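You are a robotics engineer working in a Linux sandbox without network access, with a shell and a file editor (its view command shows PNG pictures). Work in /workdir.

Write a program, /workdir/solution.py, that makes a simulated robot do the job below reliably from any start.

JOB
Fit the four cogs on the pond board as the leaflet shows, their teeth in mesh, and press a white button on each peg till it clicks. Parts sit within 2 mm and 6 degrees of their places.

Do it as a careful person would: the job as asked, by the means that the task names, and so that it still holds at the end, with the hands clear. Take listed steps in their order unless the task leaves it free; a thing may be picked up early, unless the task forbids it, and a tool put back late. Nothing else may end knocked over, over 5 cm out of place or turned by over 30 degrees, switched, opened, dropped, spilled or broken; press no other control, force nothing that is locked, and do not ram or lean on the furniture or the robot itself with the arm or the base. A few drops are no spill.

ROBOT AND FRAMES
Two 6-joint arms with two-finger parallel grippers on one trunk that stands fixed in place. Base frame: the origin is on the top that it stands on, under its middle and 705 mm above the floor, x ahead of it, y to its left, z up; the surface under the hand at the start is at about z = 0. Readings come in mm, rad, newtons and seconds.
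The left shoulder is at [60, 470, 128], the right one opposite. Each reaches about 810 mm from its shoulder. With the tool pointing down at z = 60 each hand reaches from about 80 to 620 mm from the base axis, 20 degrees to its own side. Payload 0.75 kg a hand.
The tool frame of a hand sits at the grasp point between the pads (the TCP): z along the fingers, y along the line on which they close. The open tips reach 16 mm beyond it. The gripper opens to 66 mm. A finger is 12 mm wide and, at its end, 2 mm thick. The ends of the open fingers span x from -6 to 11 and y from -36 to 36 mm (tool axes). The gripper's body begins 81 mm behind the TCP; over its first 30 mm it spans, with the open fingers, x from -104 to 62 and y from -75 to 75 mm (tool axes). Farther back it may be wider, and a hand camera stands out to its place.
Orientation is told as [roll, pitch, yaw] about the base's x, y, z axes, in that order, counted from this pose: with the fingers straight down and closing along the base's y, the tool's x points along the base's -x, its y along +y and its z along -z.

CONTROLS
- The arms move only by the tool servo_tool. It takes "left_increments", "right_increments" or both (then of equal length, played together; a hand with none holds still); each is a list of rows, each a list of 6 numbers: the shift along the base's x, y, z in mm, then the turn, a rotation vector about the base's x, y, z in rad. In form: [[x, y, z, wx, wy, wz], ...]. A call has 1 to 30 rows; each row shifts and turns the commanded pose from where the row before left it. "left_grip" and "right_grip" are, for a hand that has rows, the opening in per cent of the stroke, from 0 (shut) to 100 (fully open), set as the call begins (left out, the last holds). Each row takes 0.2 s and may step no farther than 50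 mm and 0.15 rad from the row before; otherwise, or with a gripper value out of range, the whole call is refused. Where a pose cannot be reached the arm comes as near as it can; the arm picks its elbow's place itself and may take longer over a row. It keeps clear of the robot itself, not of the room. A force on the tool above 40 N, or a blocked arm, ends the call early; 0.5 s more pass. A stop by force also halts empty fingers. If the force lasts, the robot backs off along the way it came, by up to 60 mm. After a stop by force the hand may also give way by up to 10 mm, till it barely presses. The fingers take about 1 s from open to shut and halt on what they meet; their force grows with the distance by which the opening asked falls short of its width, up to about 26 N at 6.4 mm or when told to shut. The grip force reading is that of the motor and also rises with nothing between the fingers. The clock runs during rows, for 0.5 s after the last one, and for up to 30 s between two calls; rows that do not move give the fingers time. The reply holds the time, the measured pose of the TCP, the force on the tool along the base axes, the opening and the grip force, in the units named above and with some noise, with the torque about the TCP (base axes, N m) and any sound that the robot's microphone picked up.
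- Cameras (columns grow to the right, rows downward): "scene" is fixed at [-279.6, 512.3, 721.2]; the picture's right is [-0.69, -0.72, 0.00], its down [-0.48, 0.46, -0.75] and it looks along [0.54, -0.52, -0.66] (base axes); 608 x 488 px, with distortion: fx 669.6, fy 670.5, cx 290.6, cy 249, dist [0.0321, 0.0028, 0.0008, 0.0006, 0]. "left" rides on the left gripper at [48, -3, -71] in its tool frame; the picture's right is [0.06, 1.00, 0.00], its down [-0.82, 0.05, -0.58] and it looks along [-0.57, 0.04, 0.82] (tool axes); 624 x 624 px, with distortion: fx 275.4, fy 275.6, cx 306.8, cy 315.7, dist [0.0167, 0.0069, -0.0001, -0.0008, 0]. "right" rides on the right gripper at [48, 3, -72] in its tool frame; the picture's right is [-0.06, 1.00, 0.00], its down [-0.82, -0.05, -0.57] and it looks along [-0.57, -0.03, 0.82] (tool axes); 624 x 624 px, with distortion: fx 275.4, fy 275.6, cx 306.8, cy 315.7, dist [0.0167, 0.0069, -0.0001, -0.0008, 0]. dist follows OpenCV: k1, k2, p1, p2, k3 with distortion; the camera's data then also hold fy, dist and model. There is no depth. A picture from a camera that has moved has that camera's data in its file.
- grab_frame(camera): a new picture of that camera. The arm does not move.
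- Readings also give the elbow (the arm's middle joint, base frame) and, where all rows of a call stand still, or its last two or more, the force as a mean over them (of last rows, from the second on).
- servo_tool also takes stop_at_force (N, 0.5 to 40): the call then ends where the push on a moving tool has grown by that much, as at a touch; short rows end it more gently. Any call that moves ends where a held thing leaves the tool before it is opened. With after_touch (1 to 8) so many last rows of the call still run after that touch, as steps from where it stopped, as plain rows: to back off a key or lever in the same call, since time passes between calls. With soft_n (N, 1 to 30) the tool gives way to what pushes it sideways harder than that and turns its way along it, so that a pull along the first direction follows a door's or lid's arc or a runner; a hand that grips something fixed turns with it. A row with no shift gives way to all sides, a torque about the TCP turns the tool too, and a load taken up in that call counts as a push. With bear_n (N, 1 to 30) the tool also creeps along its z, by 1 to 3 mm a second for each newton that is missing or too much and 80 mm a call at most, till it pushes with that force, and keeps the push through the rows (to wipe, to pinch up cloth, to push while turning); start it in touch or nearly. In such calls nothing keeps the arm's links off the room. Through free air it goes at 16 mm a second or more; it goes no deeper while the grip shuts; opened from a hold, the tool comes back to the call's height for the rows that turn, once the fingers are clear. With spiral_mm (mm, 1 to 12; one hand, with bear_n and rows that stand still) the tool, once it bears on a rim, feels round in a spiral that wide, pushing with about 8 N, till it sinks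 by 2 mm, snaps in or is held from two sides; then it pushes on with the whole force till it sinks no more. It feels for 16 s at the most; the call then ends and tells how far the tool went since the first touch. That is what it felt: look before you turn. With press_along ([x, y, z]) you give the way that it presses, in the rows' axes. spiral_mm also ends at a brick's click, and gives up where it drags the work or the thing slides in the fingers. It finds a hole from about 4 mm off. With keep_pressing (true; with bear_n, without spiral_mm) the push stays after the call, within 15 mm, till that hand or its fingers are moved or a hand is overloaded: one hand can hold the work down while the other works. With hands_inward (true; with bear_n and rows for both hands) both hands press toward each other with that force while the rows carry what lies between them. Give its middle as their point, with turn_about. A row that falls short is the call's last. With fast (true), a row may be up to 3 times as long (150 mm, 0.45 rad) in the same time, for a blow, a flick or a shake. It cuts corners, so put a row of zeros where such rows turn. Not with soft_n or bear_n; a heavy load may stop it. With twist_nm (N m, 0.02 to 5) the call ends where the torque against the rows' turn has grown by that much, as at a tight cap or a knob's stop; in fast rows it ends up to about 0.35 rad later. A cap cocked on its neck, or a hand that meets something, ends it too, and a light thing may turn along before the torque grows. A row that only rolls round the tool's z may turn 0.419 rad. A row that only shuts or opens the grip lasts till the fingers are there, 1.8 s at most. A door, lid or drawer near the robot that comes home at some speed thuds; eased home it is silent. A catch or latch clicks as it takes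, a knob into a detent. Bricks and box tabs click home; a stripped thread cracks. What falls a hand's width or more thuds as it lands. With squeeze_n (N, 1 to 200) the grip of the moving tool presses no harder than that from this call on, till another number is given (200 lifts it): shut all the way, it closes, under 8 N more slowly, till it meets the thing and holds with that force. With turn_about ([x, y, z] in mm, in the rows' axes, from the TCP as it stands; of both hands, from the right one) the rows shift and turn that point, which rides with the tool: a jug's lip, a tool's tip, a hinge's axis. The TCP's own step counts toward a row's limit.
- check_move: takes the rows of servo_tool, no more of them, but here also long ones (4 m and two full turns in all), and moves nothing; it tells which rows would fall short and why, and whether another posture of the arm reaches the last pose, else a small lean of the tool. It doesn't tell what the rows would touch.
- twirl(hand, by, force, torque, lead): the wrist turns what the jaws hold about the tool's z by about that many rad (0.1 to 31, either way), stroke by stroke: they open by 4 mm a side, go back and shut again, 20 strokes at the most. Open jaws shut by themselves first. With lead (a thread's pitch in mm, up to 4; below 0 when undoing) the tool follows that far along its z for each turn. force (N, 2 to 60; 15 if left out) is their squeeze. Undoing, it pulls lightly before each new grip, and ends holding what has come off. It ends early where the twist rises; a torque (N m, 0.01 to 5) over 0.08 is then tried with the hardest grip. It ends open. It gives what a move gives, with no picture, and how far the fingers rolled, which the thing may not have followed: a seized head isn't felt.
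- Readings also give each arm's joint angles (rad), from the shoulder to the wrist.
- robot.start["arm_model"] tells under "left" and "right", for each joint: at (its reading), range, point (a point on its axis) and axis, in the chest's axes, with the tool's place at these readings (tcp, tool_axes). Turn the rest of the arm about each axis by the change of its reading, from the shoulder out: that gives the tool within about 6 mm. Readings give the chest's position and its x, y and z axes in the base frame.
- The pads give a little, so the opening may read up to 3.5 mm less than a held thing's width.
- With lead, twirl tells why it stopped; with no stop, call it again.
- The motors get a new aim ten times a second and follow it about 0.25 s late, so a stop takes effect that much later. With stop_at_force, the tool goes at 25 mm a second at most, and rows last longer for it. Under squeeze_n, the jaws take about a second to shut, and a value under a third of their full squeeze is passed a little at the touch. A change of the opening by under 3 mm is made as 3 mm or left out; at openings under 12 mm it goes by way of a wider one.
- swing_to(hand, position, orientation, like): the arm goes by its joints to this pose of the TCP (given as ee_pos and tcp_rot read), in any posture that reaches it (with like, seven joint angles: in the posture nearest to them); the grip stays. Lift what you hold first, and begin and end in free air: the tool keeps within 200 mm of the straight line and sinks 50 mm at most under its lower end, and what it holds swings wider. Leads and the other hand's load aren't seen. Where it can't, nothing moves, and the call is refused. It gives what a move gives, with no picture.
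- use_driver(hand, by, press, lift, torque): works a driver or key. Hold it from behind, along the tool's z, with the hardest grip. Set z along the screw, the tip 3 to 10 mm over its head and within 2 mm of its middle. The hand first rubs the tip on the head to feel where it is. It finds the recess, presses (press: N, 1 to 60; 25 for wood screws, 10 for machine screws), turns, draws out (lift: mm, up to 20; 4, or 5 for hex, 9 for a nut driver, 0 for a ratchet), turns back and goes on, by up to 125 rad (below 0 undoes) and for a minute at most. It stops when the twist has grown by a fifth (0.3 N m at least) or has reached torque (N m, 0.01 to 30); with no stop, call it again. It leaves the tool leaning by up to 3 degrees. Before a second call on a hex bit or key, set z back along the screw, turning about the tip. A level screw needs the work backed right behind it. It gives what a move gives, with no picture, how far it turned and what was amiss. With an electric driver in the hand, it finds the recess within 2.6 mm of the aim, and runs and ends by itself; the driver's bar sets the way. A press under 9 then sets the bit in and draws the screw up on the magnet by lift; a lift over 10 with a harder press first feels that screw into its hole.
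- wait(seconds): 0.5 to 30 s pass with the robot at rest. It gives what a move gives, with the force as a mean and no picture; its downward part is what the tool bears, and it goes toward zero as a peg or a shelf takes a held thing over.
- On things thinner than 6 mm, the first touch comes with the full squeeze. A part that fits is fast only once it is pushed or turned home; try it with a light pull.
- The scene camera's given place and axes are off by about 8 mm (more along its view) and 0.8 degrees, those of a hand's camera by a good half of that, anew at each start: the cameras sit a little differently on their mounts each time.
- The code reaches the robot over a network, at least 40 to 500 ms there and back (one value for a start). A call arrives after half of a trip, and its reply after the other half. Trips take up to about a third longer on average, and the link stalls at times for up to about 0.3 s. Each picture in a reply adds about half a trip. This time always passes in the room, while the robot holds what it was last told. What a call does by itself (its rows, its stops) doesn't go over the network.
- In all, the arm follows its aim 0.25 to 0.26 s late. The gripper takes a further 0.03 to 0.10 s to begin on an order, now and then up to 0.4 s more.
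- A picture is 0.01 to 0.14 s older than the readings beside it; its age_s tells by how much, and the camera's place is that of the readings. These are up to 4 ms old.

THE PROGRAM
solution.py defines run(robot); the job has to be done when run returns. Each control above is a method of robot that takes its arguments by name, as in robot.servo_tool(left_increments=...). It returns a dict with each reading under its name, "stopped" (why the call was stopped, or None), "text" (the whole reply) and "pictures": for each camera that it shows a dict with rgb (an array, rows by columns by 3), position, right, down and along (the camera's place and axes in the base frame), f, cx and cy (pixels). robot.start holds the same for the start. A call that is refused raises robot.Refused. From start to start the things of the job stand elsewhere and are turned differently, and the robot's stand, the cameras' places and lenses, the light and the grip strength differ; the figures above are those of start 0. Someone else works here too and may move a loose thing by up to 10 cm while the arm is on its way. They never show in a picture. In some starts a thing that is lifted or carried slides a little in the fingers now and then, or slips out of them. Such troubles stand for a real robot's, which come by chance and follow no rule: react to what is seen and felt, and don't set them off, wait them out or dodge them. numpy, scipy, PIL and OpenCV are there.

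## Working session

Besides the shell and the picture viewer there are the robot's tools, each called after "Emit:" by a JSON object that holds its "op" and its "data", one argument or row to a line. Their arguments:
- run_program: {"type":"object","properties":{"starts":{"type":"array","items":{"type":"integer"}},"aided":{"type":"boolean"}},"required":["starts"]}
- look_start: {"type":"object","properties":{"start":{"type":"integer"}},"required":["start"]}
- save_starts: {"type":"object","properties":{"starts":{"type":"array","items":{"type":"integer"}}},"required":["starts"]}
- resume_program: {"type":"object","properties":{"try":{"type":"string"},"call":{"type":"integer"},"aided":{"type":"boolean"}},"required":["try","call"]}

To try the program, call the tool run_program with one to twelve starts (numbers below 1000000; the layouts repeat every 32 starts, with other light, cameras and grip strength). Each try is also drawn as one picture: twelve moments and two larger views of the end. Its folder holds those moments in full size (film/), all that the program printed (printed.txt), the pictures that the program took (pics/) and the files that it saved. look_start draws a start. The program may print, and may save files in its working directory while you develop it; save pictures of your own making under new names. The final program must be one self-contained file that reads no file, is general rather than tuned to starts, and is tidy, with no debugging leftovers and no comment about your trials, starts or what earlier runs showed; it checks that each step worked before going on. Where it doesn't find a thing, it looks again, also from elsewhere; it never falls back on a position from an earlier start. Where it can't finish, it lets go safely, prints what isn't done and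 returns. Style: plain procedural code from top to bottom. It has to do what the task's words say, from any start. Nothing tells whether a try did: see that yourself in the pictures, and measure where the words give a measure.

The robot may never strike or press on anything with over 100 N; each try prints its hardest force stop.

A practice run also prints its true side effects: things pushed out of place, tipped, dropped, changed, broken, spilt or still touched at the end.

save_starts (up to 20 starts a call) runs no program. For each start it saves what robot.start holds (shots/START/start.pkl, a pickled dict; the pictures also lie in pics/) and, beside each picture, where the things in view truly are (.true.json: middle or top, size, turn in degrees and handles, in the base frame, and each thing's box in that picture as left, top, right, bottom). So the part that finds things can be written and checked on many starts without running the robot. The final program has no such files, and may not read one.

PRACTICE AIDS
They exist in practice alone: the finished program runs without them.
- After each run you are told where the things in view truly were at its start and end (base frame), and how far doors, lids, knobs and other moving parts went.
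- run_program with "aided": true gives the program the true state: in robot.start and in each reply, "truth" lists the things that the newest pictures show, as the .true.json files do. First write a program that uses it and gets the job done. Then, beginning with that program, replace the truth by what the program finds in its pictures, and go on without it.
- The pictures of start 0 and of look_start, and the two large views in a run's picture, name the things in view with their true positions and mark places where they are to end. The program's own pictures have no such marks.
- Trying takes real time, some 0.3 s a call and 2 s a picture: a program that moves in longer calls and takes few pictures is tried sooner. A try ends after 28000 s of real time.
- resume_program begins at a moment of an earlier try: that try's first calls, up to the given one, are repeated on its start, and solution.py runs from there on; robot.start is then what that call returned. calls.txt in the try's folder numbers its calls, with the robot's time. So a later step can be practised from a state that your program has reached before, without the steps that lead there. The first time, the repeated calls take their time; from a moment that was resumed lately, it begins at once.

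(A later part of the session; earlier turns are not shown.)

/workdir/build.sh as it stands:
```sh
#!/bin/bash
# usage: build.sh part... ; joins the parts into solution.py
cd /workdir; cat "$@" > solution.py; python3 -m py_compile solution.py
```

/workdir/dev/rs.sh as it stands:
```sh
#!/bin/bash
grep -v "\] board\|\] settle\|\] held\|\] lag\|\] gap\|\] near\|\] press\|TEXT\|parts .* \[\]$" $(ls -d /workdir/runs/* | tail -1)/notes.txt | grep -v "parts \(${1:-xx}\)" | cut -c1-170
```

Emit:
{"op": "resume_program", "data": {
  "try": "022_start329",
  "call": 248
}}

```text
start 329: the program ran to its end; ended at 634 s after 91 calls; force stops 0; side effects: none; picture: runs/025_start329/film.png
truly, at the start (base frame, mm): cog board middle [338.0, 41.0, 26.0], turned -82.0 degrees; red cog middle [317.0, 401.0, 20.0], turned 86.0 degrees; yellow cog middle [251.0, -143.0, 18.0], turned 20.0 degrees; blue cog middle [339.0, -187.0, 18.0], turned 64.0 degrees; green cog middle [339.0, 288.0, 18.0], turned 48.0 degrees; peg button middle [233.0, 381.0, 15.0], turned -84.0 degrees; peg button middle [243.0, 322.0, 15.0], turned -84.0 degrees; peg button middle [256.0, 263.0, 15.0], turned -84.0 degrees; peg button middle [257.0, -217.0, 15.0], turned -90.0 degrees; wooden play tray middle [293.0, -175.0, 7.0], turned -90.0 degrees; leaflet middle [578.0, -8.0, 133.0], turned -100.0 degrees; green stacking ring middle [365.0, -315.0, 9.0], turned -90.0 degrees; wooden play tray middle [286.0, 357.0, 7.0], turned -84.0 degrees; yellow stacking ring middle [500.0, -325.0, 61.0], turned -90.0 degrees; orange stacking ring middle [500.0, -325.0, 43.0], turned -90.0 degrees; red stacking ring middle [500.0, -325.0, 25.0], turned -90.0 degrees
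truly, at the end (base frame, mm): cog board middle [338.0, 41.0, 26.0], turned -82.0 degrees; red cog middle [323.0, 93.0, 33.0], turned -82.0 degrees; yellow cog middle [359.0, 50.0, 31.0], turned 169.0 degrees; blue cog middle [327.0, 12.0, 31.0], turned 58.0 degrees; green cog middle [372.0, -15.0, 31.0], turned 178.0 degrees; peg button middle [233.0, 381.0, 15.0], turned -84.0 degrees; peg button middle [243.0, 322.0, 15.0], turned -84.0 degrees; peg button middle [256.0, 263.0, 15.0], turned -84.0 degrees; peg button middle [257.0, -217.0, 15.0], turned -90.0 degrees; blue stacking ring middle [285.0, -370.0, 9.0], turned -90.0 degrees; wooden play tray middle [286.0, 357.0, 7.0], turned -84.0 degrees; red cube block middle [330.0, -440.0, 16.0], turned -90.0 degrees; blue cylinder block middle [308.0, -493.0, 19.0], turned -73.0 degrees; green stacking ring middle [365.0, -315.0, 9.0], turned -90.0 degrees; yellow triangle block middle [335.0, -543.0, 19.0], turned -56.0 degrees; teal fish ball middle [478.0, 384.0, 52.0], turned -90.0 degrees
truly, parts that move: shape sorter lid turns from 0 (shut) to 115 (open) degrees: -0 at the start, -0 to -0 on the way, -0 at the end
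green
```

```bash
cd /workdir && dev/rs.sh "red\|yellow\|blue\|white" | head -40
```

```text
[7] parts green [(0.69, [424.3, 27.2, 25.5], 169)]
[7] ===== green left green 0 [424.32  27.2   25.46]
[10] parts green [(0.77, [424.2, 27.3, 25.4], 168)]
[12] parts green [(0.71, [424.2, 27.3, 25.9], 168)]
[12] rescue cost 2.1
[12] STAND UP 51 168.53 to 98.53 6.25 [ 0.5   0.05 -0.87] [-0.54  0.36 -0.77] [345.98 279.9   42.08]
[17] descent [-1.49  0.44  0.53] [-4.3, 5.4, 1.6]
[20] width 52.9 [ 0.5  -0.66 -0.88]
[32] parts green [(0.66, [298.9, 325.1, 31.6], 140)]
[35] parts green [(0.81, [299.1, 325.1, 31.1], 139)]
[35] rescue cost 1.03
[35] STAND UP 8 139.23 to 50.0 32.64 [-0.41  0.64 -0.65] [-0.36 -0.54 -0.77] [346.64 291.5   54.45]
[41] descent [-1.33 -0.17  2.84] [7.5, -7.3, -3.1]
[47] width 9.5 [ 0.08  0.03 -0.66]
[59] parts green [(0.72, [336.8, 286.9, 5.9], 2)]
[61] parts green [(0.72, [336.7, 287.1, 6.2], 0)]
[61] plan [ 10.    -6.   -28.76]
[65] parts green [(0.72, [336.4, 286.7, 6.5], 0)]
[67] descent [0.11 0.06 0.33] [0.4, -1.0, 4.3]
[69] width 20.7 [ 0.11 -0.03 -0.58]
[69] at grasp [0] [ 4.77  0.   27.25]
[75] seat blue 0.81 [ 0.28 -0.29  2.11] [0.18 0.08] -91.28
[77] seat blue 0.78 [ 0.23 -0.27  2.09] [ 0.65 -0.29] -91.25
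[84] cog gap [0.25 0.1  2.12]
[88] seat green 0.6 [0.07 0.37 1.22] [ 0.38 -0.04] 79.86
green
```

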